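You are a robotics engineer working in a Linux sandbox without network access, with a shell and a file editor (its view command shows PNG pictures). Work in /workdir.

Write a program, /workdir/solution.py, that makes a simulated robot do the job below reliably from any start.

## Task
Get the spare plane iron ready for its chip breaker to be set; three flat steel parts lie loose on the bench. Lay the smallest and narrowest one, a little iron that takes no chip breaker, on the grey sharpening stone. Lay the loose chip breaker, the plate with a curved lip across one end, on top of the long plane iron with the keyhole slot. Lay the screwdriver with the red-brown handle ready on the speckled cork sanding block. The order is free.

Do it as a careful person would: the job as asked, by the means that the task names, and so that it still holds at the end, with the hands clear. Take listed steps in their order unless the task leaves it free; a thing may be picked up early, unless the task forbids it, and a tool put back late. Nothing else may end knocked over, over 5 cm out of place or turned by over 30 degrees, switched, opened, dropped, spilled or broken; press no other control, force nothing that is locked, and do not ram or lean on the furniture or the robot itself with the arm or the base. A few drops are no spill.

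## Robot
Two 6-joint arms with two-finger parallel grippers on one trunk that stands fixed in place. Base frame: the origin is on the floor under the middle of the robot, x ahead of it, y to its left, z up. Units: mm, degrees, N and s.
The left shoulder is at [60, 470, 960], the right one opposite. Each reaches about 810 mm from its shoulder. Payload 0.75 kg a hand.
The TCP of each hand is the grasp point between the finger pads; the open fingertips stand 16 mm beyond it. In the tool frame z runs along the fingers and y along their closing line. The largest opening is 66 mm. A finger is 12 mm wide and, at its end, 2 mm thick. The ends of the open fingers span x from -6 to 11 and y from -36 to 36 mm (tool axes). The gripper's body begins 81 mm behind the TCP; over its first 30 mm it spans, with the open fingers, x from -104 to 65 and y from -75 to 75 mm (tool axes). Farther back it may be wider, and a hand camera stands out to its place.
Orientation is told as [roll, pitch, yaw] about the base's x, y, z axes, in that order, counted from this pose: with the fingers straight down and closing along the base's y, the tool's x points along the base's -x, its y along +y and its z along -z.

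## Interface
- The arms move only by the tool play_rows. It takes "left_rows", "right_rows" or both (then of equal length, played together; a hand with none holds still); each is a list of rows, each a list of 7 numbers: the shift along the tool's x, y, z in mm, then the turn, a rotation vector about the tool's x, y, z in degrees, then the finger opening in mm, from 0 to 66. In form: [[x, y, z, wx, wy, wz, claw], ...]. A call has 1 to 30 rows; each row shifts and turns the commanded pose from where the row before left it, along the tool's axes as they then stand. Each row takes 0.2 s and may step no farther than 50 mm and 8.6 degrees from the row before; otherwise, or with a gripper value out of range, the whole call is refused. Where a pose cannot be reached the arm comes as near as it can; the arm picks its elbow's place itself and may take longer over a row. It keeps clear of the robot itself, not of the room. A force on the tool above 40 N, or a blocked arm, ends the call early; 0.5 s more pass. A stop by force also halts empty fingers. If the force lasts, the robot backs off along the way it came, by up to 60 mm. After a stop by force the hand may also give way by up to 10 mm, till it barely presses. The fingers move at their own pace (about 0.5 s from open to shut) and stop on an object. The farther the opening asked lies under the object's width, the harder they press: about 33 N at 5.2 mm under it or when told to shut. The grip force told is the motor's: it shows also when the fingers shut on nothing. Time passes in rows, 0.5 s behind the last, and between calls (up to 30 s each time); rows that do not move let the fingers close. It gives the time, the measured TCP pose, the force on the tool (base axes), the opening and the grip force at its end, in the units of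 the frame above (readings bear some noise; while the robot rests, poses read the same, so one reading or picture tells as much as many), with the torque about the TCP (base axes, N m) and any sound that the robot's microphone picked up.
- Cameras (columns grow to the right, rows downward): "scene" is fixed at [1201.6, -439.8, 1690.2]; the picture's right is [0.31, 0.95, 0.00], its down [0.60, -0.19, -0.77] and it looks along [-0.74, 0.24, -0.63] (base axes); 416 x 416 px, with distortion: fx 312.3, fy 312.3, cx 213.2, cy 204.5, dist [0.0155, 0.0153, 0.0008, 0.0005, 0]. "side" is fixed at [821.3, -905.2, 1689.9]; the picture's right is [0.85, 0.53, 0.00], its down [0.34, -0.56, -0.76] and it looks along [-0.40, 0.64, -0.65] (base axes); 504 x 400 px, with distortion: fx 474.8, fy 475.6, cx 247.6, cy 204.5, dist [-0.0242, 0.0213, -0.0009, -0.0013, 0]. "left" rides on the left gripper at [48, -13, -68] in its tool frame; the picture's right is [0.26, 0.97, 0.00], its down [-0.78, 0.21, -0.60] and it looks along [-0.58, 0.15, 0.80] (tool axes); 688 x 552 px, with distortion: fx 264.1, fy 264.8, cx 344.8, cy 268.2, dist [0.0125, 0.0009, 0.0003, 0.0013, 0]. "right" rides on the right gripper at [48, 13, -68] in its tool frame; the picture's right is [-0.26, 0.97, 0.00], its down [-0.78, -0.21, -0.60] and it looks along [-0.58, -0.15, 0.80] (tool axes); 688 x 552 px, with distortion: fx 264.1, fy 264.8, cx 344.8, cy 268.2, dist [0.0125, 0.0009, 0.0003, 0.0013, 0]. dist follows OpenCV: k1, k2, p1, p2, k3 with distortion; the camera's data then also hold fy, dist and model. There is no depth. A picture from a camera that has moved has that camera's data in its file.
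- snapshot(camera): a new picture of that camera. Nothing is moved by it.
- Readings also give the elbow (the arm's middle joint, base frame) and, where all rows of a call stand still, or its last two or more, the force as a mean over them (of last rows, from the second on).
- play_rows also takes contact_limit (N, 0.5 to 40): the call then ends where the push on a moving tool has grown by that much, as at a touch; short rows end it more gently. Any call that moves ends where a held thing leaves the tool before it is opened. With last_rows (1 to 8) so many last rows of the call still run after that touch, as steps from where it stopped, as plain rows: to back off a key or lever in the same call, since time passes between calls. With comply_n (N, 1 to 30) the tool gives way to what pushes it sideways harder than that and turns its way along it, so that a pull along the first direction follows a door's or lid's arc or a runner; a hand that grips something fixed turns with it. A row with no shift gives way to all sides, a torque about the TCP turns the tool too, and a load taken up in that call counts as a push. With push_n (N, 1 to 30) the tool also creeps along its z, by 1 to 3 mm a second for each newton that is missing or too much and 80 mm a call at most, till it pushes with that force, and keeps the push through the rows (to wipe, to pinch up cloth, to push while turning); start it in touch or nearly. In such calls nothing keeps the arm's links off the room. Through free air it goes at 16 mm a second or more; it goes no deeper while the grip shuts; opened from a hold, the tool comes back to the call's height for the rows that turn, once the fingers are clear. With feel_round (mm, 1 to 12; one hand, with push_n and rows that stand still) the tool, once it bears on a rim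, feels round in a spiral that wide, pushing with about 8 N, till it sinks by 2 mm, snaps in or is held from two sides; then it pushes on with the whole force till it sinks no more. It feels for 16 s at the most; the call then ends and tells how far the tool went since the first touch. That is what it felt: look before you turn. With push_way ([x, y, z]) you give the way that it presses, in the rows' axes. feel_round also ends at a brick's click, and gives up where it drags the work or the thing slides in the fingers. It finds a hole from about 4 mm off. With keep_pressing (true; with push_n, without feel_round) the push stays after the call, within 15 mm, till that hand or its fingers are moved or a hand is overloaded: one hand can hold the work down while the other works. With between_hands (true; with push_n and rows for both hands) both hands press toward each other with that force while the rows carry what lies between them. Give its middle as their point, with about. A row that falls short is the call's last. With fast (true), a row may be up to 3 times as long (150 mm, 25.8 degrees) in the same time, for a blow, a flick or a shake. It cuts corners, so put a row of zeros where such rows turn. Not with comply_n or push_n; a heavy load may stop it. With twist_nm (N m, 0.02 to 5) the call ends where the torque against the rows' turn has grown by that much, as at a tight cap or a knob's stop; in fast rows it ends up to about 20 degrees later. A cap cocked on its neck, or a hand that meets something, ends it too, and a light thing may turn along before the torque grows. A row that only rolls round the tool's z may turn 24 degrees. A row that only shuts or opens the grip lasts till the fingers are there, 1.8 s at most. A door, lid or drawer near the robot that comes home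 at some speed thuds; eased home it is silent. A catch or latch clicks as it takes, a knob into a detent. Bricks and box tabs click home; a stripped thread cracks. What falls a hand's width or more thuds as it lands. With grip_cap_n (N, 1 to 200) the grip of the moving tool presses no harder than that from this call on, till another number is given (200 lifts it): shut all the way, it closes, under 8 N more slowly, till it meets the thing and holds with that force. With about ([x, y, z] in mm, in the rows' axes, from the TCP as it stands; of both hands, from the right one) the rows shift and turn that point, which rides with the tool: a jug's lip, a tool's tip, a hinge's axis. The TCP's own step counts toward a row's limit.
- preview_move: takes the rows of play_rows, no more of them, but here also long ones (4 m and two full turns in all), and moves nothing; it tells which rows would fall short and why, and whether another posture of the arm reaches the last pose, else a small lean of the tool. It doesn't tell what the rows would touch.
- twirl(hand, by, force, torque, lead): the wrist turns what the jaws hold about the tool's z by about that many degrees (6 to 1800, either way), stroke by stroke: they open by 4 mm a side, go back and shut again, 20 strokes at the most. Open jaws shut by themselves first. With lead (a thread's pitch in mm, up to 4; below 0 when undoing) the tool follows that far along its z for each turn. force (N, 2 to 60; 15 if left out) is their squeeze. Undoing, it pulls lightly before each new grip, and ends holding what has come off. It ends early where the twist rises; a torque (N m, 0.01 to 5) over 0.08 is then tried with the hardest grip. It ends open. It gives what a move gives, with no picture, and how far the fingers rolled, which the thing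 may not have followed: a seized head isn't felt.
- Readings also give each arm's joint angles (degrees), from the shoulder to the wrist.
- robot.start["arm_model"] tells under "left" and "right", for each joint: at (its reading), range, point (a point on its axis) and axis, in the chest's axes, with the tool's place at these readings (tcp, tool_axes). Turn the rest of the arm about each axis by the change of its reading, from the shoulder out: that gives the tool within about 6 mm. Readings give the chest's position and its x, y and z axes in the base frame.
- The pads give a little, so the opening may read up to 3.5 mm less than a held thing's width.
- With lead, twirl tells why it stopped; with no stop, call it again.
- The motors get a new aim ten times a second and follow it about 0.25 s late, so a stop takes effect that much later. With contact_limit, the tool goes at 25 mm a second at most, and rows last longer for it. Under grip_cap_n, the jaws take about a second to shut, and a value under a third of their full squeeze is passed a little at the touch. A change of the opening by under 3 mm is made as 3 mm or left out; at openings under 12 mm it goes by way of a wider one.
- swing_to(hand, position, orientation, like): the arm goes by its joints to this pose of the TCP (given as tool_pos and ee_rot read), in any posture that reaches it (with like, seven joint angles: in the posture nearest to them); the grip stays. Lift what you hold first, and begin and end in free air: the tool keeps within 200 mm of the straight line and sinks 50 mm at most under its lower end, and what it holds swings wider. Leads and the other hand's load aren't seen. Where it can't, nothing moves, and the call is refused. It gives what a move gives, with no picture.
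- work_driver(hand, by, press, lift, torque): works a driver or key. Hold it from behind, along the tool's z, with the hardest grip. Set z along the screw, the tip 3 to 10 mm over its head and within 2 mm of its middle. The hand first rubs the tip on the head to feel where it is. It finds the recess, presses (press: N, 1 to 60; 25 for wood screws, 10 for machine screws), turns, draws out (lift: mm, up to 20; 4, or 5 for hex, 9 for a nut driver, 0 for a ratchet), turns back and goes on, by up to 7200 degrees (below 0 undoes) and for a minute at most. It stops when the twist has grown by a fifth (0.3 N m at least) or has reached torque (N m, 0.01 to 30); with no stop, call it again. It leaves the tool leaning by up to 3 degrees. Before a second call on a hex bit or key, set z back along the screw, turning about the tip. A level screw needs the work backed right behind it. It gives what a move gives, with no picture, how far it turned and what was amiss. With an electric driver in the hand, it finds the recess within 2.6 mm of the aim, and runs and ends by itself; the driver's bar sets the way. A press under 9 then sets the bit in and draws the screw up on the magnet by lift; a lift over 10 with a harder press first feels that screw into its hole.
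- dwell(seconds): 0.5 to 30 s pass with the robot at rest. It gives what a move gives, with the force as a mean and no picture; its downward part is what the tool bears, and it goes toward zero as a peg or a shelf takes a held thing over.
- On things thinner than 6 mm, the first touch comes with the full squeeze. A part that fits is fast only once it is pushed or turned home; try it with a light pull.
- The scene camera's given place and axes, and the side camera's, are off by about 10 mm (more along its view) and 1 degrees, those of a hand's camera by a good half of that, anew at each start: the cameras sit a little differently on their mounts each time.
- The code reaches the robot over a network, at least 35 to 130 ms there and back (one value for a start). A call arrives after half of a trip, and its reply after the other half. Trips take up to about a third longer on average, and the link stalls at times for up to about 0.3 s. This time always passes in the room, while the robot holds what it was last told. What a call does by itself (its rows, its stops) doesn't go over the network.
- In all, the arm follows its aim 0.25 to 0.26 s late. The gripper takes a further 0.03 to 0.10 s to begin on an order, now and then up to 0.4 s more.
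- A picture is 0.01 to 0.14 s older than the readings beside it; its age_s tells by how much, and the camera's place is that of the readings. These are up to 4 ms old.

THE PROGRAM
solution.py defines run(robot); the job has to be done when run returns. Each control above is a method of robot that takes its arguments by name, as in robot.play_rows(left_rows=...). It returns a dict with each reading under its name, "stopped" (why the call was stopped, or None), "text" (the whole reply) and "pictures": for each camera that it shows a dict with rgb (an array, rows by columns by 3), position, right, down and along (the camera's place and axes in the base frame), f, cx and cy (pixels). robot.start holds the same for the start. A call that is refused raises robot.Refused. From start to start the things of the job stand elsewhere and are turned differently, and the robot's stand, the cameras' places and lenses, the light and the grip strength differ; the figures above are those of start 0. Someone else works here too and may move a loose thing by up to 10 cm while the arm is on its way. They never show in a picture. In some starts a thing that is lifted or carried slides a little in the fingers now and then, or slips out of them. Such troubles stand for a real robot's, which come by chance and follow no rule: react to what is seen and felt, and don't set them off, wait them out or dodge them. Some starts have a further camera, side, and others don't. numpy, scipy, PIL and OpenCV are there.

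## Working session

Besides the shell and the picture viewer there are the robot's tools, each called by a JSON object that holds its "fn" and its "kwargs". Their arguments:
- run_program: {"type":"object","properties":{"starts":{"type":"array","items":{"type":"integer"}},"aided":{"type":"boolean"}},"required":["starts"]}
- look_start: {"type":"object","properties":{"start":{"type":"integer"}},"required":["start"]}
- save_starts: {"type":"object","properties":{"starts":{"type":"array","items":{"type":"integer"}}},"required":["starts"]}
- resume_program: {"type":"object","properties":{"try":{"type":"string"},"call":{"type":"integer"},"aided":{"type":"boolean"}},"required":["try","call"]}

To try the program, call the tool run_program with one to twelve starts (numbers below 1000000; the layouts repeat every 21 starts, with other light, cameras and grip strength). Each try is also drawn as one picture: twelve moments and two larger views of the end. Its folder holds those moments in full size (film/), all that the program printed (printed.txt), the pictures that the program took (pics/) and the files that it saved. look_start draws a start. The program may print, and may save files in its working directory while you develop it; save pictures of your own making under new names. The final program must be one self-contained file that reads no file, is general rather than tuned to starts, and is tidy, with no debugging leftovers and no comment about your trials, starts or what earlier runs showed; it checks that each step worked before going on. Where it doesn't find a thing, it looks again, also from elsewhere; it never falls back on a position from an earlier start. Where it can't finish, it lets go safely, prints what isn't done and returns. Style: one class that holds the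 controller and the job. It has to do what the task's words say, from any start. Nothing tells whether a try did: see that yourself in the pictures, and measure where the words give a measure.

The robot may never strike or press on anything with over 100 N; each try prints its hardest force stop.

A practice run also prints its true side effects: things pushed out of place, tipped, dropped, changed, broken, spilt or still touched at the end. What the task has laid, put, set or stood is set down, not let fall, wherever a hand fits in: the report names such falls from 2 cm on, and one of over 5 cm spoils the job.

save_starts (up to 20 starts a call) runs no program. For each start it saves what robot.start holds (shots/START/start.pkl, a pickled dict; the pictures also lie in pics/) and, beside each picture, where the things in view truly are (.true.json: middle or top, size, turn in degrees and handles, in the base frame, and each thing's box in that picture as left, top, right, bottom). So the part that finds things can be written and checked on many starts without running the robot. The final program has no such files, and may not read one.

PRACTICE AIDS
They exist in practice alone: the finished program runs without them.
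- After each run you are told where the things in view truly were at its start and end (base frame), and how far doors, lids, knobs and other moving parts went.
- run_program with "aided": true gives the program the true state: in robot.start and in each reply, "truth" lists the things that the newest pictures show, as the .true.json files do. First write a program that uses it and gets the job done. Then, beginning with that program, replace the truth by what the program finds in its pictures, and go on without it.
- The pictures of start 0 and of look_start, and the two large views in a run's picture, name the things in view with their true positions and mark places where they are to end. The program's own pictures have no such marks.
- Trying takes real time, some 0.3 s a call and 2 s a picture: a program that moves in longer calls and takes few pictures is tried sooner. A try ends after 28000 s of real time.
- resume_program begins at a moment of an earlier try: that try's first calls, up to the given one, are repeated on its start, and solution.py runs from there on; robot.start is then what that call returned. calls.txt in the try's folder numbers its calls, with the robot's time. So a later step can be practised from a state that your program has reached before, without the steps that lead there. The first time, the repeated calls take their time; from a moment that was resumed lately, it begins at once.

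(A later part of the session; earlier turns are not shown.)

```bash
cd /workdir; wc -l src/*.py dev/dbg.py; cat src/a_head.py src/b_things.py
```

```text
  158 src/a_head.py
   93 src/b_things.py
  179 src/c_plan.py
  204 src/d_vision.py
  168 src/e_find.py
  509 src/m_job.py
   73 dev/dbg.py
 1384 total
"""Lay the little iron on the stone, the chip breaker on the long iron and the screwdriver on the cork block.

Lengths are in mm and angles in degrees. A pose is a 4 x 4 matrix in the base frame. A thing's own frame has its
origin on the surface under its middle, x along its length (away from the edge, lip or blade) and z up.
"""
import itertools

import cv2
import numpy as np
from scipy.ndimage import map_coordinates
from scipy.optimize import linprog
from scipy.spatial import ConvexHull
from scipy.spatial.transform import Rotation

HANDS = ("left", "right")
BENCH_Z = 880.0

# The arms: shoulders, link lengths and the range of the six joints (the elbow is 0 when stretched).
SHOULDER = {"left": np.array([60.0, 470.0, 960.0]), "right": np.array([60.0, -470.0, 960.0])}
UPPER_ARM, FOREARM, WRIST_TO_TCP = 305.85, 300.0, 199.74
JOINT_LOW = np.array([-170.0, -88.0, 28.0, -165.0, 8.0, -168.0])
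JOINT_HIGH = np.array([170.0, 78.0, 160.0, 165.0, 118.0, 168.0])
REACH = 598.0  # from shoulder to wrist, short of full stretch

# The hands, in the tool frame.
FINGERS_DOWN = np.diag([-1.0, 1.0, -1.0, 1.0])
TIP = np.array([8.2, 0.0, 16.0])  # between the fingertips' corners on the camera's side
TIP_WIDTH, TIP_THICKNESS = 9.7, 2.3
FULL_OPENING = 66.0


# ---------------------------------------------------------------- poses and kinematics

def shift(x=0.0, y=0.0, z=0.0):
    """Translation; the arguments may be arrays."""
    offset = np.stack(np.broadcast_arrays(x, y, z), -1)
    pose = np.tile(np.eye(4), offset.shape[:-1] + (1, 1))
    pose[..., :3, 3] = offset
    return pose


def turn(axis, angle):
    """Rotation about the axis 'x', 'y' or 'z'; the angle may be an array."""
    angle = np.radians(angle)
    i, j = {"x": (1, 2), "y": (2, 0), "z": (0, 1)}[axis]
    pose = np.tile(np.eye(4), angle.shape + (1, 1))
    pose[..., i, i] = pose[..., j, j] = np.cos(angle)
    pose[..., j, i], pose[..., i, j] = np.sin(angle), -np.sin(angle)
    return pose


def step_pose(step):
    """The pose of a shift and a rotation vector."""
    pose = shift(*step[:3])
    pose[:3, :3] = Rotation.from_rotvec(step[3:], degrees=True).as_matrix()
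    return pose


def step_between(a, b):
    """The shift and rotation vector that lead from pose a to pose b, in a's axes."""
    relative = np.linalg.inv(a) @ b
    return np.r_[relative[:3, 3], Rotation.from_matrix(relative[:3, :3]).as_rotvec(degrees=True)]


def apply(pose, points):
    return np.asarray(points) @ np.swapaxes(pose[..., :3, :3], -1, -2) + (
        pose[:3, 3] if pose.ndim == 2 else pose[..., None, :3, 3])


def heading(pose):
    return np.degrees(np.arctan2(pose[..., 1, 0], pose[..., 0, 0]))


def wrap(angle):
    return (angle + 180.0) % 360.0 - 180.0


def forward(hand, q):
    return (shift(*SHOULDER[hand]) @ turn("z", q[0]) @ turn("y", q[1]) @ shift(z=UPPER_ARM) @ turn("y", q[2])
            @ shift(z=FOREARM) @ turn("z", q[3]) @ turn("y", q[4]) @ turn("z", q[5]) @ shift(z=WRIST_TO_TCP))


def slopes_of(measure, q):
    """How a measure changes with each of the six joint angles."""
    return np.array([measure(q + 0.01 * unit) - measure(q) for unit in np.eye(6)]).T / 0.01


def inverse(hand, tool):
    """Joint angles for tool poses, elbow up. Out of reach the elbow's angle is 0."""
    wrist = tool[..., :3, 3] - WRIST_TO_TCP * tool[..., :3, 2] - SHOULDER[hand]
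    base = np.degrees(np.arctan2(wrist[..., 1], wrist[..., 0]))
    cosine = np.clip(((wrist ** 2).sum(-1) - UPPER_ARM ** 2 - FOREARM ** 2) / (2 * UPPER_ARM * FOREARM), -1, 1)
    elbow = np.arccos(cosine)
    shoulder = np.degrees(np.arctan2(np.hypot(wrist[..., 0], wrist[..., 1]), wrist[..., 2])
                          - np.arctan2(FOREARM * np.sin(elbow), UPPER_ARM + FOREARM * cosine))
    elbow = np.degrees(elbow)
    m = turn("y", -shoulder - elbow) @ turn("z", -base) @ tool
    rest = np.degrees([np.arctan2(m[..., 1, 2], m[..., 0, 2]), np.arccos(np.clip(m[..., 2, 2], -1, 1)),
                       np.arctan2(m[..., 2, 1], -m[..., 2, 0])])
    return np.stack([base, shoulder, elbow, *rest], -1)


def hand_pose(x, y, z, direction, tilt):
    """The tool with its fingertips at x, y, z, leaning by tilt so that the fingers point towards direction."""
    return shift(x, y, z) @ turn("z", direction) @ turn("y", -np.asarray(tilt)) @ FINGERS_DOWN @ shift(*-TIP)



PARK = {hand: hand_pose(330, 0.85 * SHOULDER[hand][1], BENCH_Z + 250, 0, 10) for hand in HANDS}


def friction_leads(q):
    """How far each joint's command has to lead it against friction, going backward and going forward."""
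    lever = (UPPER_ARM * np.sin(np.radians(q[1])) + FOREARM * np.sin(np.radians(q[1] + q[2]))) / 500
    return (np.array([-0.18, -1.15 - 1.35 * lever, -1.0, -0.25, -0.25, -0.17]),
            np.array([0.18, -0.28, -0.1, 0.2, 0.22, 0.17]))


def offset_doubt(hand):
    """The covariance of the joint readings' errors: degrees each, but only millimetres at the tool together."""
    q = inverse(hand, hand_pose(500, 0.4 * SHOULDER[hand][1], BENCH_Z + 60, 0, 15))
    slopes = slopes_of(lambda q: forward(hand, q)[:3, 3], q) / 5.0
    return np.linalg.inv(np.diag(np.array([1.0, 0.7, 1.2, 2.2, 2.0, 2.5]) ** -2) + slopes.T @ slopes)


def within_reach(hand, tools):
    """Tool poses, drawn level towards the shoulder as far as the arm's reach demands."""
    wrist = tools[..., :3, 3] - WRIST_TO_TCP * tools[..., :3, 2] - SHOULDER[hand]
    share = np.sqrt(REACH ** 2 - wrist[..., 2] ** 2) / np.hypot(wrist[..., 0], wrist[..., 1])
    return shift(*(wrist[..., i] * np.minimum(share - 1, 0) for i in (0, 1))) @ tools


def path_over(hand, start, goal, heights, leg):
    """Tool poses from over start to over goal, with the fingertips at these two heights, turning as the wrist allows."""
    tips, directions, leans = [], [], []
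    for pose, height in zip((start, goal), heights):
        tip = apply(pose, TIP)
        outward = np.degrees(np.arctan2(*(tip - SHOULDER[hand])[1::-1]))
        direction = outward + wrap(heading(pose @ FINGERS_DOWN) - outward)
        tips.append(np.r_[tip[:2], height])
        directions.append(direction)
        leans.append(turn("z", -direction) @ shift(*-tip) @ pose @ shift(*TIP))
    count = int(max(np.linalg.norm(tips[1] - tips[0]), 2 * abs(directions[1] - directions[0])) / leg) + 1
    return [shift(*(tips[0] + s * (tips[1] - tips[0]))) @ turn("z", directions[0] + s * (directions[1] - directions[0]))
            @ leans[0] @ step_pose(s * step_between(*leans)) @ shift(*-TIP) for s in np.linspace(0, 1, count + 1)]


def inclination(pose):
    return np.degrees(np.arccos(np.clip(pose[2, 2], -1, 1)))


def levelled(pose):
    """A thing's pose without the slight lean that the errors of arm and fit give it."""
    return shift(*pose[:3, 3]) @ turn("z", heading(pose)) if inclination(pose) < 7 else pose


def lies_on_bench(pose):
    return inclination(pose) < 1 and pose[2, 3] < BENCH_Z + 14

# ---------------------------------------------------------------- the things

SMALL, LONG, BREAKER = "little iron", "long iron", "chip breaker"
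STONE, CORK, DRIVER = "sharpening stone", "cork block", "screwdriver"
JOBS = {SMALL: STONE, BREAKER: LONG, DRIVER: CORK}
SEARCH_ORDER = (STONE, CORK, DRIVER, LONG, BREAKER, SMALL)
ATTEMPTS = 10
PLACE_HEIGHT = {STONE: 26.0, LONG: 2.0, CORK: 30.0}

# Half outlines as (x, y, z) along the left side: of the top face, or for the screwdriver of its axis and radius.
BREAKER_SLOPE = 5.3
HALF_OUTLINE = {
    SMALL: [(-54.5, 17.5, 0.5), (-48.7, 17.5, 3), (45.9, 17.5, 3), (52.8, 12.1, 3), (55, 0, 3)],
    LONG: [(-86.5, 25.4, 2), (49.6, 25.4, 2), (85.1, 16.3, 2), (86.5, 13, 2)],
    BREAKER: [(x, y, 9 + x * np.tan(np.radians(BREAKER_SLOPE)))
              for x, y in ((-64, 25.4), (39.6, 25.4), (61, 17.1), (63.7, 12))],
    STONE: [(-101.5, 38, 26), (101.5, 38, 26)],
    CORK: [(-55, 31, 30), (55, 31, 30)],
    DRIVER: [(x, r, 10 + 0.07 * x) for x, r in (
        (-73, 6), (-61, 6), (-47, 2.4), (-24.2, 2.4), (-24, 7), (-11.7, 7), (-10.5, 10.5), (-1, 9.1), (13, 13),
        (27, 14.1), (45, 15.5), (57, 14.6), (67, 14), (73, 7.6))],
}
# How each part is gripped: where along it, its width there, and the fingertips' height over its support.
GRIP_X = {SMALL: 0.0, BREAKER: 0.0, DRIVER: 30.0}
GRIP_WIDTH = {SMALL: 35.0, BREAKER: 50.8, DRIVER: 31.0}
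GRIP_Z = {SMALL: 0.0, BREAKER: 0.0, DRIVER: 4.0}
LANDING_RISK = {SMALL: 1.0, BREAKER: 0.15, DRIVER: 0.0}  # how much it matters that a fingertip lands on thin steel
# How far over that height the fingertips make their last stop, and how far under it they are told to go.
HOVER_Z = {SMALL: 9.0, BREAKER: 15.0, DRIVER: 14.0}
PRESS_Z = {SMALL: 5.0, BREAKER: 3.0, DRIVER: 0.0}
DOWN_Z = {SMALL: 2.8, BREAKER: 3.6, DRIVER: 3.0}  # how far over it they may end
# Where the shut fingertips hook a part to draw it along, and how far beyond that they are set.
HOOK = {SMALL: (-8.0, 0.0, -5.0), BREAKER: (-3.0, 0.0, 0.0), DRIVER: (25.0, 0.0, 8.0)}
HOOK_BEYOND = {SMALL: 0.0, BREAKER: 0.0, DRIVER: 26.0}
# The points of a part that have to lie over its target.
FOOTING = {
    SMALL: [(x, y, 0) for x in (-55, 55) for y in (-17.5, 17.5)],
    BREAKER: [(-64, 0, 0), (30, 0, 0)],
    DRIVER: [(-5, 0, 0), (50, 0, 0)],
}


def outline(name):
    """The closed outline, counter-clockwise from above."""
    left = np.array(HALF_OUTLINE[name], float)
    return np.vstack([left * [1, -1, 1], left[::-1][left[::-1, 1] > 0]])


def along_sides(corners, spacing, closed=True):
    """Evenly spread points on a polygon's sides, and the sides' directions there."""
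    corners = np.asarray(corners, float)
    points, directions = [], []
    for a, b in zip(corners, np.roll(corners, -1, 0) if closed else corners[1:]):
        length = np.linalg.norm(b - a)
        count = int(length / spacing + 0.3)
        points += [a + (b - a) * (i + 0.5) / count for i in range(count)]
        directions += [(b - a) / length] * count
    return np.reshape(points, (-1, 3)), np.reshape(directions, (-1, 3))


def bulk(name):
    """Points on the thing's upper rims, for keeping clear of it."""
    points = along_sides(outline(name), 6.0)[0]
    if name == DRIVER:
        points[:, 2] += 0.8 * np.abs(points[:, 1])
    if name == STONE:
        points = np.vstack([points, along_sides(outline(name) * [1.16, 1.21, 0.7], 8.0)[0]])
    return points


BULK = {name: bulk(name) for name in HALF_OUTLINE}

HALF_SIZE = {name: np.abs(outline(name)).max(0)[:2] for name in HALF_OUTLINE}


def distances(name, pose, points):
    """How far points lie, seen from above, outside the rectangle round a thing; below 0 inside it."""
    beyond = np.abs(apply(np.linalg.inv(pose), points)[..., :2]) - HALF_SIZE[name]
    return np.linalg.norm(np.maximum(beyond, 0), axis=-1) + np.minimum(beyond.max(-1), 0)


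def resting(name, pose, poses):
    """The pose in which a thing that is let go here comes to lie on the bench and the other things."""
    flat = shift(*pose[:2, 3], BENCH_Z) @ turn("z", heading(pose))
    grid = np.array(list(itertools.product(np.linspace(-1, 1, 15), np.linspace(-1, 1, 7), [0]))) * [*HALF_SIZE[name], 0]
    heights = np.zeros(len(grid))
    for other in set(poses) & set(PLACE_HEIGHT) if name in JOBS else ():
        heights = np.maximum(heights, PLACE_HEIGHT[other] * (distances(other, poses[other], apply(flat, grid)) < 0))
    if heights.max() < 5:
        return flat
    along, across, height = linprog([GRIP_X[name], 0, 1], -(grid + [0, 0, 1]), -heights, bounds=(None, None)).x
    return flat @ shift(z=height) @ turn("y", -np.degrees(np.arctan(along))) @ turn("x", np.degrees(np.arctan(across)))
```

```bash
cd /workdir; cat src/c_plan.py
```

```text
# ---------------------------------------------------------------- planning

def grip_pose(part, side, tilt, offset):
    """The tool in the part's frame: the fingers point along it (side 0) or against it (side 180)."""
    return hand_pose(GRIP_X[part] + offset, 0.0, GRIP_Z[part], side, tilt)


def excess(value, scale):
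    return (np.maximum(value, 0.0) / scale) ** 2


def strain(hand, tools):
    """What tool poses cost the arm: little at ease, much near full stretch, infinite beyond a joint's range."""
    q = inverse(hand, tools)
    cost = excess(52 - q[..., 2], 13) + excess(25 - q[..., 4], 12) + excess(np.abs(q[..., 5]) - 130, 30)
    return np.where(((q > JOINT_LOW) & (q < JOINT_HIGH)).all(-1), cost, np.inf)


def free_gaps(tools, half_width, obstacles):
    """The room for each finger (at -y and +y) beside a part of this half width, less the finger's own thickness."""
    x, y, z = np.moveaxis(apply(np.linalg.inv(tools), obstacles), -1, 0)
    depth = np.maximum(TIP[2] - z, 0)
    beside = (x < TIP[0] + 0.22 * depth + 5) & (x > TIP[0] - TIP_WIDTH - 0.34 * depth - 5) & (z < TIP[2] + 6)
    room = np.where(beside & (depth < 100), np.abs(y) - half_width - TIP_THICKNESS - 0.42 * depth, np.inf)
    return np.stack([np.where(y * side > 0, room, np.inf).min(-1, initial=np.inf) for side in (-1, 1)], -1)


def low_and_high(part, pose, obstacles):
    """The obstacles around a part: those that a fingertip beside it may land on, and those that stand higher."""
    low = apply(np.linalg.inv(pose), obstacles)[:, 2] < 6.5
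    return obstacles[low & (distances(part, pose, obstacles) > 0)], obstacles[~low]


def body_clearance(hand, tools, obstacles):
    """The least distance from the gripper's body and camera to the obstacles and the bench."""
    camera = np.array([48.0, -13.0 if hand == "left" else 13.0, -68.0])
    local = apply(np.linalg.inv(tools), obstacles)
    to_body = np.linalg.norm(local - np.clip(local, [-104, -75, -200], [65, 75, -81]), axis=-1).min(-1, initial=99)
    to_camera = np.linalg.norm(local - camera, axis=-1).min(-1, initial=99) - 22
    heights = apply(tools, [camera, (65, 0, -81), (-104, 0, -81)])[..., 2] - BENCH_Z - [22, 0, 0]
    return np.minimum(np.minimum(to_body, to_camera), heights.min(-1))


def pose_cost(hand, tools, part, obstacles):
    """The cost of gripping or releasing the part at these tool poses."""
    cost = strain(hand, tools)
    for index in np.array_split(np.flatnonzero(np.isfinite(cost)), cost.size // 500 + 1):
        chosen = tools.reshape(-1, 4, 4)[index]
        gaps = free_gaps(chosen, GRIP_WIDTH[part] / 2, obstacles)
        clearance = body_clearance(hand, chosen, obstacles)
        cost.flat[index] += excess(11 - gaps, 3).sum(-1) + np.where(clearance > 8, excess(25 - clearance, 10), np.inf)
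    return cost


def goal_poses(part):
    """Ways for a part to lie on its target, in the target's frame, and what each costs."""
    target = JOBS[part]
    if part == BREAKER:
        return shift([-8.0, 8.0], 0.0, PLACE_HEIGHT[target]) @ turn("z", [0.0, 180.0]), np.array([0.0, 8.0])
    grid = itertools.product(range(-40, 41, 10), (-8, 0, 8), range(0, 360, 10))
    x, y, yaw = np.array(list(grid), float).T
    footing = np.array(FOOTING[part])
    poses = shift(x, y, PLACE_HEIGHT[target]) @ turn("z", yaw) @ shift(-footing[:, 0].mean())
    margin = (np.array(HALF_OUTLINE[target][1][:2]) - np.abs(apply(poses, footing)[..., :2])).min((1, 2))
    cost = excess(margin.max() - margin, 7) + (x / 40) ** 2 + np.sin(np.radians(yaw)) ** 2
    return poses[margin > 6], cost[margin > 6]


GOALS = {part: goal_poses(part) for part in JOBS}


def grip_options(part):
    """The ways to hold a part, as (side, tilt, offset), and what each costs."""
    offsets = {SMALL: range(-30, 31, 10), BREAKER: range(-20, 21, 10), DRIVER: range(-10, 11, 10)}[part]
    options = np.array(list(itertools.product((0, 180), range(5, 46, 5), offsets)), float)
    return options, excess(options[:, 1] - 10, 14) + (options[:, 2] / 15) ** 2


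GRIPS = {part: grip_options(part) for part in JOBS}


def plan_goal(hand, part, grips, target_pose, obstacles):
    """For each grip the cheapest way to lay the part on its target: its cost and its index in GOALS."""
    poses, cost = GOALS[part]
    total = cost + pose_cost(hand, (target_pose @ poses)[None] @ grips[:, None], part, obstacles)
    return total.min(1), total.argmin(1)


def bench_margin(bench, points):
    """How far sets of points stay inside the known part of the bench."""
    sides = ConvexHull(bench).equations
    return -(points[..., :2] @ sides[:, :2].T + sides[:, 2]).max((-1, -2))


def relay_spots(part, bench, obstacles):
    """Poses for the part on known bench, away from everything else, and what each costs."""
    front = bench[:, 0].min() + HALF_SIZE[part][1]
    x, y, yaw = np.array(list(itertools.product(front + np.arange(2, 120, 10), range(-120, 181, 12), range(0, 360, 15)))).T
    poses = shift(x, y, BENCH_Z) @ turn("z", yaw)
    inside = bench_margin(bench, apply(poses, outline(part)))
    poses, inside = poses[inside > 0], inside[inside > 0]
    apart = np.array([distances(part, pose, obstacles).min() for pose in poses])
    return poses[apart > 8], (excess(25 - apart, 8) + excess(15 - inside, 12))[apart > 8]


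def obstacle_points(poses, *left_out):
    return np.vstack([apply(pose, BULK[name]) for name, pose in poses.items() if name not in left_out]
                     + [np.zeros((1, 3))])


def pick_costs(part, pose, obstacles):
    """For each hand, what it costs to take a part that lies at this pose with each of its grips."""
    options, option_cost = GRIPS[part]
    tools = pose @ grip_pose(part, *options.T)
    low, high = low_and_high(part, pose, obstacles)
    landing = np.minimum(excess(11 - free_gaps(tools, GRIP_WIDTH[part] / 2, low), 3), 14).sum(-1)
    return {hand: option_cost + pose_cost(hand, tools, part, high) + landing * LANDING_RISK[part] for hand in HANDS}


def plan(part, poses, bench, bias):
    """Choose how to move a part: (cost, hand, grip, spot). With a spot it is laid on the bench there, to be taken
    afresh; without, it goes straight to its target. bias lists a hand, a grip and what grips like it cost extra."""
    target, obstacles = JOBS[part], obstacle_points(poses, part)
    options, option_cost = GRIPS[part]
    grips, pick = grip_pose(part, *options.T), pick_costs(part, poses[part], obstacles)
    for hand, option, extra in bias:
        spread = [1, 12, 12] if extra > 0 else [1, 40, 60]
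        pick[hand] += extra * np.exp(-(((options - option) / spread) ** 2).sum(1))
    lay = {hand: plan_goal(hand, part, grips, poses[target], obstacle_points(poses, part, target))[0] for hand in HANDS}
    plans = [((pick[hand] + lay[hand]).min(), hand, options[(pick[hand] + lay[hand]).argmin()], None) for hand in HANDS]
    relay_cost = 3.0
    if min(plan[0] for plan in plans) > relay_cost + min(pick[hand].min() for hand in HANDS):
        spots, spot_cost = relay_spots(part, bench, obstacles)
        if len(spots):
            tools = spots[:, None] @ grips
            strains = {hand: strain(hand, tools) for hand in HANDS}
            onward = np.min([option_cost + lay[hand] + strains[hand] for hand in HANDS], axis=(0, 2))
            for hand in HANDS:
                total = pick[hand] + strains[hand] + (relay_cost + spot_cost + onward)[:, None]
                best = np.argsort(total, axis=None)[:300]
                spot, grip = np.unravel_index(best, total.shape)
                total = (pick[hand][grip] + pose_cost(hand, tools[spot, grip], part, obstacles)
                         + (relay_cost + spot_cost + onward)[spot])
                plans.append((total.min(), hand, options[grip[total.argmin()]], spots[spot[total.argmin()]]))
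    return min(plans, key=lambda plan: plan[0])


def plan_drag(part, poses, bench):
    """Choose how to draw a part to where it is easier to grip: (cost, hand, tool at the start, tool at the end)."""
    pose, obstacles = poses[part], obstacle_points(poses, part)
    flat, hook = shift(*pose[:2, 3], BENCH_Z) @ turn("z", heading(pose)), apply(pose, HOOK[part])
    plans = [(np.inf, None, None, None)]
    for angle, length in itertools.product(range(0, 360, 20), range(25, 126, 20)):
        way = apply(turn("z", angle), [1.0, 0, 0])
        stages = shift(*np.outer(way, np.linspace(0, length, 8))) @ flat
        apart = distances(part, stages, obstacles).min(1)
        if apart[-1] < 3 or apart.min() < min(apart[0], 3) - 2 or bench_margin(bench, stages[-1:, :3, 3]) < 10:
            continue
        cost = length / 40 + min(costs.min() for costs in pick_costs(part, stages[-1], obstacles).values())
        direction, tilt = np.array(list(itertools.product(range(0, 360, 15), range(10, 46, 5))), float).T
        start = hand_pose(*(hook - HOOK_BEYOND[part] * way), direction, tilt)
        end = shift(*length * way[:2], BENCH_Z + HOOK[part][2] - hook[2]) @ start
        for hand in HANDS:
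            total = cost + excess(tilt - 15, 14) + sum(strain(hand, tools) + excess(
                25 - body_clearance(hand, tools, obstacles), 5) for tools in (start, end))
            total += np.abs(np.cos(np.radians(direction - angle)) + 1)
            plans.append((total.min(), hand, start[total.argmin()], end[total.argmin()]))
    return min(plans, key=lambda plan: plan[0])


def way_out(part, pose, obstacles):
    """The shortest level shift that draws a part clear of what lies on or against it."""
    angles, lengths = np.radians(np.arange(0, 360, 30))[:, None], np.arange(0, 81, 5)
    shifts = shift(lengths * np.cos(angles), lengths * np.sin(angles))
    apart = distances(part, shifts @ pose, obstacles[np.linalg.norm(obstacles - pose[:3, 3], axis=1) < 160])
    crowding = np.maximum(4 - apart, 0).sum(-1)
    cost = lengths + 3 * crowding + 0.2 * np.cumsum(crowding, axis=1)
    return shifts[np.unravel_index(cost.argmin(), cost.shape)]
```

```bash
cd /workdir; cat src/d_vision.py src/e_find.py
```

```text
# ---------------------------------------------------------------- seeing

# The share of edge points that has to fit: where a thing is expected on another or on the bench, anywhere else,
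# and to end a search.
FAINT_FIT, FAIR_FIT, GOOD_FIT, SURE_FIT = 0.62, 0.68, 0.78, 0.9


def arc(x, radius, start, end, z):
    angles = np.radians(np.linspace(start, end, 7))
    return [(x + radius * np.cos(a), radius * np.sin(a), z) for a in angles]


def slot(x0, x1, radius, z):
    return arc(x1, radius, 90, -90, z) + arc(x0, radius, -90, -270, z)


def on_breaker(points):
    return [(x, y, 9 + x * np.tan(np.radians(BREAKER_SLOPE))) for x, y, _ in points]


# Holes run clockwise, so that the material is always on an edge's left.
HOLES = {
    SMALL: [slot(-18.9, 2.7, 4.4, 3), arc(45.7, 4.0, 360, 51, 3)],
    LONG: [arc(63.9, 5.3, 90, -90, 2) + arc(-52.8, 9.2, -35, -325, 2)],
    BREAKER: [on_breaker(slot(-9.0, 2.5, 5.6, 0)),
              on_breaker([(31.2, 3.6, 0), (36.2, 3.6, 0), (36.2, -3.6, 0), (31.2, -3.6, 0)])],
}
SOLID_X = {SMALL: [*range(-44, -26, 3), *range(12, 38, 3)], BREAKER: [*range(-44, -17, 3), *range(42, 58, 3)]}


def edge_model(name):
    """Points on a thing's edges, and the edges' directions there. Round parts have no fixed edges and are left out."""
    loops = [along_sides(outline(name), 3.0)] + [along_sides(hole, 2.8) for hole in HOLES.get(name, [])]
    points, directions = (np.vstack(column) for column in zip(*loops))
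    keep = {DRIVER: points[:, 0] < -28, BREAKER: points[:, 0] > -46}.get(name, slice(None))
    return points[keep], directions[keep]


def handle_surface():
    """Points on the screwdriver's oval handle."""
    x, angle = (a.ravel() for a in np.meshgrid(np.r_[1:66:4, 67:74:2], np.radians(np.arange(0, 360, 10))))
    radius, axis = (np.interp(x, *np.array(HALF_OUTLINE[DRIVER]).T[[0, i]]) for i in (1, 2))
    return np.c_[x, radius * np.cos(angle), axis + 0.82 * radius * np.sin(angle)]


EDGES = {name: edge_model(name) for name in HALF_OUTLINE}
HANDLE = handle_surface()


def edges_seen(name, camera):
    """The thing's edges for a camera at this place in its frame: the screwdriver's handle shows its silhouette."""
    if name != DRIVER:
        return EDGES[name]
    facing = Rotation.align_vectors([camera - HANDLE.mean(0)], [[0, 0, 1]])[0].as_matrix()
    local = (HANDLE - camera) @ facing
    rim = HANDLE[ConvexHull(local[:, :2] / -local[:, 2:]).vertices]
    points, directions = along_sides(rim, 2.5)
    keep = points[:, 0] > 8
    return np.vstack([EDGES[name][0], points[keep]]), np.vstack([EDGES[name][1], directions[keep]])


def finger_edges(opening):
    """Points on the fingertips' silhouettes in the tool frame, and the edges' directions there."""
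    lines = []
    for side in (-1, 1):
        inner = opening / 2 - 0.27
        outer_corner = np.array([TIP[0], inner + TIP_THICKNESS, TIP[2]])
        near_corner, far_corner = np.array([TIP[0], inner, TIP[2]]), np.array([TIP[0] - TIP_WIDTH, inner, TIP[2]])
        outer_way, inner_way = np.array([0.22, 0.40, -1]), np.array([-0.34, 0.09, -1])
        for line in ((outer_corner + 30 * outer_way, outer_corner + outer_way),
                     (near_corner - [1, 0, 0], far_corner + [1, 0, 0]),
                     (far_corner + inner_way, far_corner + 22 * inner_way)):
            lines.append(along_sides((np.array(line) * [1, side, 1])[::side], 1.2, closed=False))
    return tuple(np.vstack(column) for column in zip(*lines))


def finger_hulls(opening):
    corners = np.array([(9.5, -1.5, 17.5), (9.5, 4, 17.5), (-3, -1.5, 17.5), (-36, 5, -80), (20, 0, -30),
                        (20, 25, -30), (20, 42, -48), (-36, 42, -80)])
    return [(corners + [0, opening / 2, 0]) * [1, side, 1] for side in (-1, 1)]


def project(view, points):
    """Pixel positions of points in the base frame; far outside for what is behind the camera."""
    local = (points - view["camera"][:3, 3]) @ view["camera"][:3, :3]
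    ahead = local[..., 2] > 0.15 * np.linalg.norm(local, axis=-1)
    x, y = (np.where(ahead, local[..., i] / np.maximum(local[..., 2], 1e-6), 6.0) for i in (0, 1))
    k1, k2, p1, p2, k3 = view["dist"]
    r2 = np.minimum(x * x + y * y, 4.0)
    gain = 1 + r2 * (k1 + r2 * (k2 + r2 * k3))
    return np.stack([view["cx"] + view["f"] * (x * gain + 2 * p1 * x * y + p2 * (r2 + 2 * x * x)),
                     view["cy"] + view["fy"] * (y * gain + 2 * p2 * x * y + p1 * (r2 + 2 * y * y))], -1)


def project_edges(view, pose, points, directions):
    """Pixel positions of edge points, and the unit normals that point away from the material."""
    pixels = project(view, apply(pose, points))
    way = project(view, apply(pose, points + 0.1 * directions)) - pixels
    return pixels, way[:, ::-1] * [-1, 1] / (np.linalg.norm(way, axis=1, keepdims=True) + 1e-9)


def sample(image, pixels, order=1):
    return map_coordinates(image, [pixels[..., 1], pixels[..., 0]], order=order, mode="nearest")


def colour_channels(rgb):
    """Brightness, warmth and redness as logarithms, whose steps don't depend on exposure or colour cast."""
    rgb = cv2.GaussianBlur(rgb.astype(np.float32), (0, 0), 0.8) + 10
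    return np.log([rgb.mean(2), rgb[..., 0] / rgb[..., 2], rgb[..., 0] / rgb[..., 1]])


def hide(view, points, margin, filled=True):
    """Mark the convex hull of these points in the picture, or just its rim, as not to be looked at."""
    local = apply(np.linalg.inv(view["camera"]), points)
    local[:, 2] = np.maximum(local[:, 2], 0.2 * np.linalg.norm(local, axis=1))
    hull = cv2.convexHull(np.rint(project(view, apply(view["camera"], local))).astype(np.int32))
    if filled:
        cv2.fillConvexPoly(view["free"], hull, 0)
    cv2.polylines(view["free"], [hull], True, 0, 2 * margin)


def edge_strength(name, brightness, warmth, redness):
    """How much a step in the three channels, taken outward, looks like this thing's edge."""
    if name == "finger":
        return brightness
    if name == STONE:
        return 1.4 * warmth
    if name == CORK:
        return np.hypot(0.7 * np.minimum(brightness, 0), 2 * np.minimum(redness, 0))
    if name == DRIVER:
        return np.sqrt(0.3 * brightness ** 2 + warmth ** 2 + 3 * np.minimum(redness, 0) ** 2)
    return np.hypot(0.7 * brightness, 1.4 * np.maximum(warmth, 0))


def find_edges(view, name, pixels, normals, reach):
    """Search along the normals: the offset in pixels of each point's edge, and its strength."""
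    offsets = np.arange(-reach - 1, reach + 1.1, 0.5)
    spread = np.linspace(-1, 1, 7 if name == CORK else 3) * (6 if name == CORK else 1.5)
    grid = (pixels[:, None, None] + offsets[:, None, None] * normals[:, None, None]
            + spread[:, None] * (normals[:, ::-1] * [1, -1])[:, None, None])
    profiles = np.array([sample(channel, grid).mean(-1) for channel in view["channels"]])
    strength = edge_strength(name, *(profiles[..., 2:] - profiles[..., :-2]))
    offsets = offsets[1:-1]
    peak = (strength[:, 1:-1] >= strength[:, :-2]) & (strength[:, 1:-1] >= strength[:, 2:])
    merit = peak * np.sqrt(np.maximum(strength[:, 1:-1], 0)) * np.exp(-0.5 * (offsets[1:-1] / reach) ** 2)
    best, rows = merit.argmax(1) + 1, np.arange(len(pixels))
    before, at, after = (strength[rows, best + i] for i in (-1, 0, 1))
    refined = offsets[best] + np.clip(0.25 * (before - after) / (before - 2 * at + after - 1e-9), -0.25, 0.25)
    return refined, np.where(merit.max(1) > 0, at, 0)


def fit_edges(view, name, model, pose, sigma, reaches, prior=None):
    """Refine a pose so that the model's edges lie on the picture's. sigma tells how far it may lie from the prior
    pose, as a shift and a turn in its own axes. Gives the pose, which points are in sight and which fit."""
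    prior = pose if prior is None else prior
    points, directions = model
    for reach in reaches:
        pixels, normals = project_edges(view, pose, points, directions)
        in_sight = sample(view["free"], pixels, 0) > 0
        offsets, strength = find_edges(view, name, pixels, normals, reach)
        usable = in_sight & (strength > (0.025 if name == CORK else 0.035))
        slopes = np.stack([((project(view, apply(pose @ nudge, points)) - pixels) * normals).sum(1) / 0.01
                           for nudge in NUDGES], 1)
        stiffness = (0.8 * reach / np.asarray(sigma, float)) ** 2
        drift, step = step_between(prior, pose), np.zeros(6)
        for _ in range(6):
            weights = usable / (1 + ((offsets - slopes @ step) / (0.3 * reach)) ** 2) ** 2
            step = np.linalg.solve((slopes.T * weights) @ slopes + np.diag(stiffness),
                                   (slopes.T * weights) @ offsets - stiffness * drift)
        pose = pose @ step_pose(step)
    return pose, in_sight, usable & (np.abs(offsets - slopes @ step) < 0.6 * reach)


NUDGES = [step_pose(0.01 * unit) for unit in np.eye(6)]


def camera_pose(picture):
    pose = shift(*picture["position"])
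    axes = np.array([picture["right"], picture["down"], picture["along"]]).T
    pose[:3, :3] = Rotation.from_matrix(axes).as_matrix()
    return pose


def make_view(picture, camera):
    view = {key: picture[key] for key in ("rgb", "f", "cx", "cy")}
    view.update(fy=picture.get("fy", picture["f"]), dist=picture.get("dist", [0.0] * 5), camera=camera,
                channels=colour_channels(picture["rgb"]), free=np.zeros(picture["rgb"].shape[:2], np.uint8))
    view["free"][4:-4, 4:-4] = 1
    return view


def calibrate_mount(picture, mount, opening):
    """The camera's true pose in the tool frame, from the open fingertips in its picture, and the share that fits."""
    view, model = make_view(picture, mount), finger_edges(opening)
    normals = project_edges(view, np.eye(4), *model)[1]
    brightness = cv2.GaussianBlur(view["channels"][0], (0, 0), 2.5)
    offsets = np.array(list(itertools.product(np.arange(-16.5, 17, 1.5), repeat=3)))
    pixels = project(view, model[0][::3] + offsets[:, None])
    steps = sample(brightness, pixels + normals[::3], 0) - sample(brightness, pixels - normals[::3], 0)
    start = shift(*offsets[np.minimum(steps, 0.2).mean(1).argmax()])
    pose, _, fits = fit_edges(view, "finger", model, start, [6, 6, 6, 0.5, 0.5, 0.5], (6, 4, 2, 1.5))
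    return np.linalg.inv(pose) @ mount, fits.mean()


def inner_points(name):
    """Points well inside the thing's top, beside any holes."""
    if name == DRIVER:
        return np.array([(x, y, 12 + 0.07 * x) for x in range(14, 64, 4) for y in (-6, 0, 6)], float)
    x = np.repeat(np.linspace(-0.8, 0.85, 22) * HALF_SIZE[name][0], 2)
    width, z = (np.interp(x, *np.array(HALF_OUTLINE[name]).T[[0, i]]) for i in (1, 2))
    return np.c_[x, 0.62 * width * np.resize([-1, 1], len(x)), z]


def has_its_colour(view, name, pose):
    """Whether the surface at this pose stands out from the wood around it as the thing's does."""
    points, directions = along_sides(outline(name), 5.0)
    inside, around = (project(view, apply(pose, p))
                      for p in (inner_points(name), points + 9 * np.cross(directions, [0, 0, 1])))
    inside, around = (p[sample(view["free"], p, 0) > 0] for p in (inside, around))
    if min(len(inside), len(around)) < 6:
        return False
    brightness, warmth, redness = (np.median(sample(c, inside)) - np.median(sample(c, around)) for c in view["channels"])
    grain = np.median(np.hypot(*(sample(view["channels"][0], inside + e) - sample(view["channels"][0], inside - e)
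                                 for e in 0.5 * np.eye(2))))
    if name == DRIVER:
        return redness > 0.18
    if name == CORK:
        return brightness > 0.08 and redness > 0.02 and grain > 0.01
    if name == STONE:
        return warmth < -0.15 and grain > 0.01
    return (warmth < -0.03 or brightness > 0.3) and grain < 0.03


def groove_depth(view, name, pose):
    """How much a part's middle line stands out where it should be solid, as it does on the long iron's slot."""
    x = np.array(SOLID_X[name], float)[:, None]
    points = np.stack(np.broadcast_arrays(x, [-10, 0, 10], np.interp(x, *np.array(HALF_OUTLINE[name]).T[::2])), -1)
    pixels = project(view, apply(pose, points))
    pixels = pixels[(sample(view["free"], pixels, 0) > 0).all(1)]
    if len(pixels) < 3:
        return 0.0
    brightness, warmth = (sample(channel, pixels) @ [-0.5, 1, -0.5] for channel in view["channels"][:2])
    return np.median(np.hypot(0.7 * brightness, 1.4 * warmth))


def refine(view, name, pose, slack, tilt=2.0, check_colour=True):
    """Fit a thing that lies within about slack of this pose. Gives its pose and how well it fits, from 0 to 1."""
    camera = (np.linalg.inv(pose) @ view["camera"])[:3, 3]
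    points, directions = edges_seen(name, camera)
    if (sample(view["free"], project(view, apply(pose, points)), 0) > 0).mean() < 0.15:
        return pose, 0.0
    scale = view["f"] / np.linalg.norm(camera)
    widest = np.clip(slack * scale, 4, 30)
    reaches = np.r_[widest, np.geomspace(widest, np.clip(1.1 * scale, 2, 3.5), 5)]
    sigma = [1.5 * slack, 1.5 * slack, slack, tilt / 3 if name == DRIVER else tilt, tilt, 0.7 * slack]
    fitted, in_sight, fits = fit_edges(view, name, (points, directions), pose, sigma, reaches)
    crosswise = np.abs(directions @ [0, camera[2], -camera[1]]) > 0.3 * np.linalg.norm(camera[1:])
    if in_sight.mean() < (0.2 if name == LONG else 0.33) or min((in_sight & crosswise).sum() / 7, (in_sight & ~crosswise).sum() / 14) < 1:
        return pose, 0.0
    change = step_between(pose, fitted)
    if np.linalg.norm(change[3:5]) > 4 * tilt or abs(change[2]) > 3 * slack:
        return pose, 0.0
    if check_colour and not has_its_colour(view, name, fitted) or name in SOLID_X and groove_depth(view, name, fitted) > 0.12:
        return pose, 0.0
    shares = [fits[group].sum() / (in_sight & group).sum() for group in (crosswise, ~crosswise)]
    return fitted, min(np.mean(shares), 0.75 + 0.35 * in_sight.mean())


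def likeness(name, channels, seen):
    """How much each pixel of a bench map looks like the thing rather than like the wood."""
    light = seen & (channels[0] > np.percentile(channels[0][seen], 80) - 0.7)
    brightness, warmth, redness = (c - np.median(c[light]) for c in channels)
    if name == DRIVER:
        value = (redness - 0.1) / 0.2
    elif name == CORK:
        value = np.minimum(redness / 0.06, brightness / 0.25)
    else:
        value = (0.8 * np.maximum(brightness - 0.1, 0) - warmth / 0.22) * (brightness > -0.7)
    return np.where(seen, np.clip(value, -0.2, 1), 0.2).astype(np.float32)


def candidates(view, name, centre, span, count):
    """The likeliest poses of a thing on the bench within span of centre, by its colour and outline."""
    cell = 2.5
    corners = outline(name)[outline(name)[:, 0] > -12] if name == DRIVER else outline(name)
    radius = int(np.linalg.norm(corners[:, :2], axis=1).max() * 1.12 / cell) + 6
    xs, ys = (c + cell * np.arange(-(s // cell) - radius, s // cell + radius + 1) for c, s in zip(centre, span))
    x, y = np.meshgrid(xs, ys)
    plane = np.stack([x, y, np.full_like(x, BENCH_Z + corners[:, 2].mean())], -1)
    pixels = project(view, plane)
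    rays = view["camera"][:3, 3] - plane
    seen = (sample(view["free"], pixels, 0) > 0) & (rays[..., 2] > 0.4 * np.linalg.norm(rays, axis=-1))
    if seen.sum() < 300:
        return []
    like = likeness(name, [sample(cv2.GaussianBlur(c, (0, 0), 1), pixels) for c in view["channels"]], seen)
    best, best_yaw = -np.inf, 0
    for yaw, scale in itertools.product(range(0, 360 if name == DRIVER else 180, 6), (0.9, 1.0, 1.1)):
        body = np.zeros((2 * radius + 1,) * 2, np.uint8)
        polygon = apply(turn("z", yaw), corners)[:, :2] * scale / cell + radius
        cv2.fillPoly(body, [np.rint(8 * polygon).astype(np.int32)], 1, shift=3)
        rim = cv2.dilate(body, cv2.getStructuringElement(cv2.MORPH_ELLIPSE, (9, 9))) - body
        score = cv2.matchTemplate(like, (body / body.sum() - rim / rim.sum()).astype(np.float32), cv2.TM_CCORR)
        best, best_yaw = np.maximum(best, score), np.where(score > best, yaw, best_yaw)
    poses = []
    while len(poses) < count and best.max() > 0.2:
        row, column = np.unravel_index(best.argmax(), best.shape)
        poses.append(shift(xs[column + radius], ys[row + radius], BENCH_Z) @ turn("z", best_yaw[row, column]))
        best[max(row - 7, 0):row + 8, max(column - 7, 0):column + 8] = 0
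    return poses


def best_fit(view, name, guesses, tilt):
    """Refine one guess after another, each a pose and its slack, until one surely fits."""
    best = (None, 0.0)
    for pose, slack in guesses:
        fit = refine(view, name, pose, slack, tilt if inclination(pose) < 1 else 8.0, lies_on_bench(pose))
        best = max(best, fit, key=lambda fit: fit[1])
        if best[1] > SURE_FIT:
            break
    return best


def detect(view, name, poses, centre, span, tilt):
    """Search the bench for a thing. Gives its pose and how well it fits."""
    variants = ([shift(x) for x in (0, -12, 12)] if name == DRIVER else
                turn("z", [0, 180]) if name in (SMALL, LONG, BREAKER) else [np.eye(4)])
    guesses = ((resting(name, pose @ variant, poses), slack) for pose in candidates(view, name, centre, span, 8)
               for slack in (7, 14) for variant in variants)
    if name == SMALL and STONE in poses:  # it hardly stands out from the stone
        on_stone = itertools.product(range(-42, 43, 14), (0, -13, 13), variants)
        guesses = itertools.chain(guesses, ((poses[STONE] @ shift(x, y, PLACE_HEIGHT[STONE]) @ variant, 9)
                                            for x, y, variant in on_stone))
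    return best_fit(view, name, guesses, tilt)


def locate(view, name, poses, span, tilt):
    """Find a thing at or near the pose it had, else within span of it. Gives its pose or None."""
    expected = poses[name]
    guesses = [(expected, 5), (expected, 10), (expected, 18)]
    guesses += [(expected @ shift(x, y), 8) for x, y in ((-12, 0), (12, 0), (0, -12), (0, 12), (-24, 0), (24, 0))]
    best = best_fit(view, name, guesses, tilt)
    if best[1] < GOOD_FIT and span:
        propped = ((expected @ shift(z=abs(pitch) / 2) @ turn("y", pitch), slack)
                   for pitch in (9, -9, 18, -18) for slack in (6, 14) if name not in (STONE, CORK))
        for pose, quality in (best_fit(view, name, propped, tilt),
                              detect(view, name, poses, expected[:2, 3], (span, span), tilt)):
            if quality > max(GOOD_FIT, best[1] + 0.1):
                best = pose, quality
    return best[0] if best[1] > (FAIR_FIT if lies_on_bench(expected) else FAINT_FIT) else None


def locate_fallen(view, name, poses, tilt):
    """Find a part that fell near its known pose and may lean on other things. Gives its pose or None."""
    steps = sorted(itertools.product(range(-36, 37, 18), range(-48, 49, 12), (0, -18, 18)), key=np.linalg.norm)
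    guesses = ((resting(name, poses[name] @ shift(x, y) @ turn("z", yaw), poses), 9) for x, y, yaw in steps)
    best = detect(view, name, poses, poses[name][:2, 3], (130, 130), tilt)
    if best[1] < SURE_FIT:
        best = max(best, best_fit(view, name, guesses, tilt + 3), key=lambda fit: fit[1])
    return best[0] if best[1] > GOOD_FIT else None


def mask(view, name, pose, whole):
    """Keep a thing that was found from lending its edges to others."""
    if whole:
        hide(view, apply(pose, outline(name) * [0.95, 0.9, 1]), 1)
    if name == STONE:
        hide(view, apply(pose, EDGES[name][0]), 2, filled=False)


def share_in_sight(view, name, pose):
    return (sample(view["free"], project(view, apply(pose, BULK[name])), 0) > 0).mean()
```

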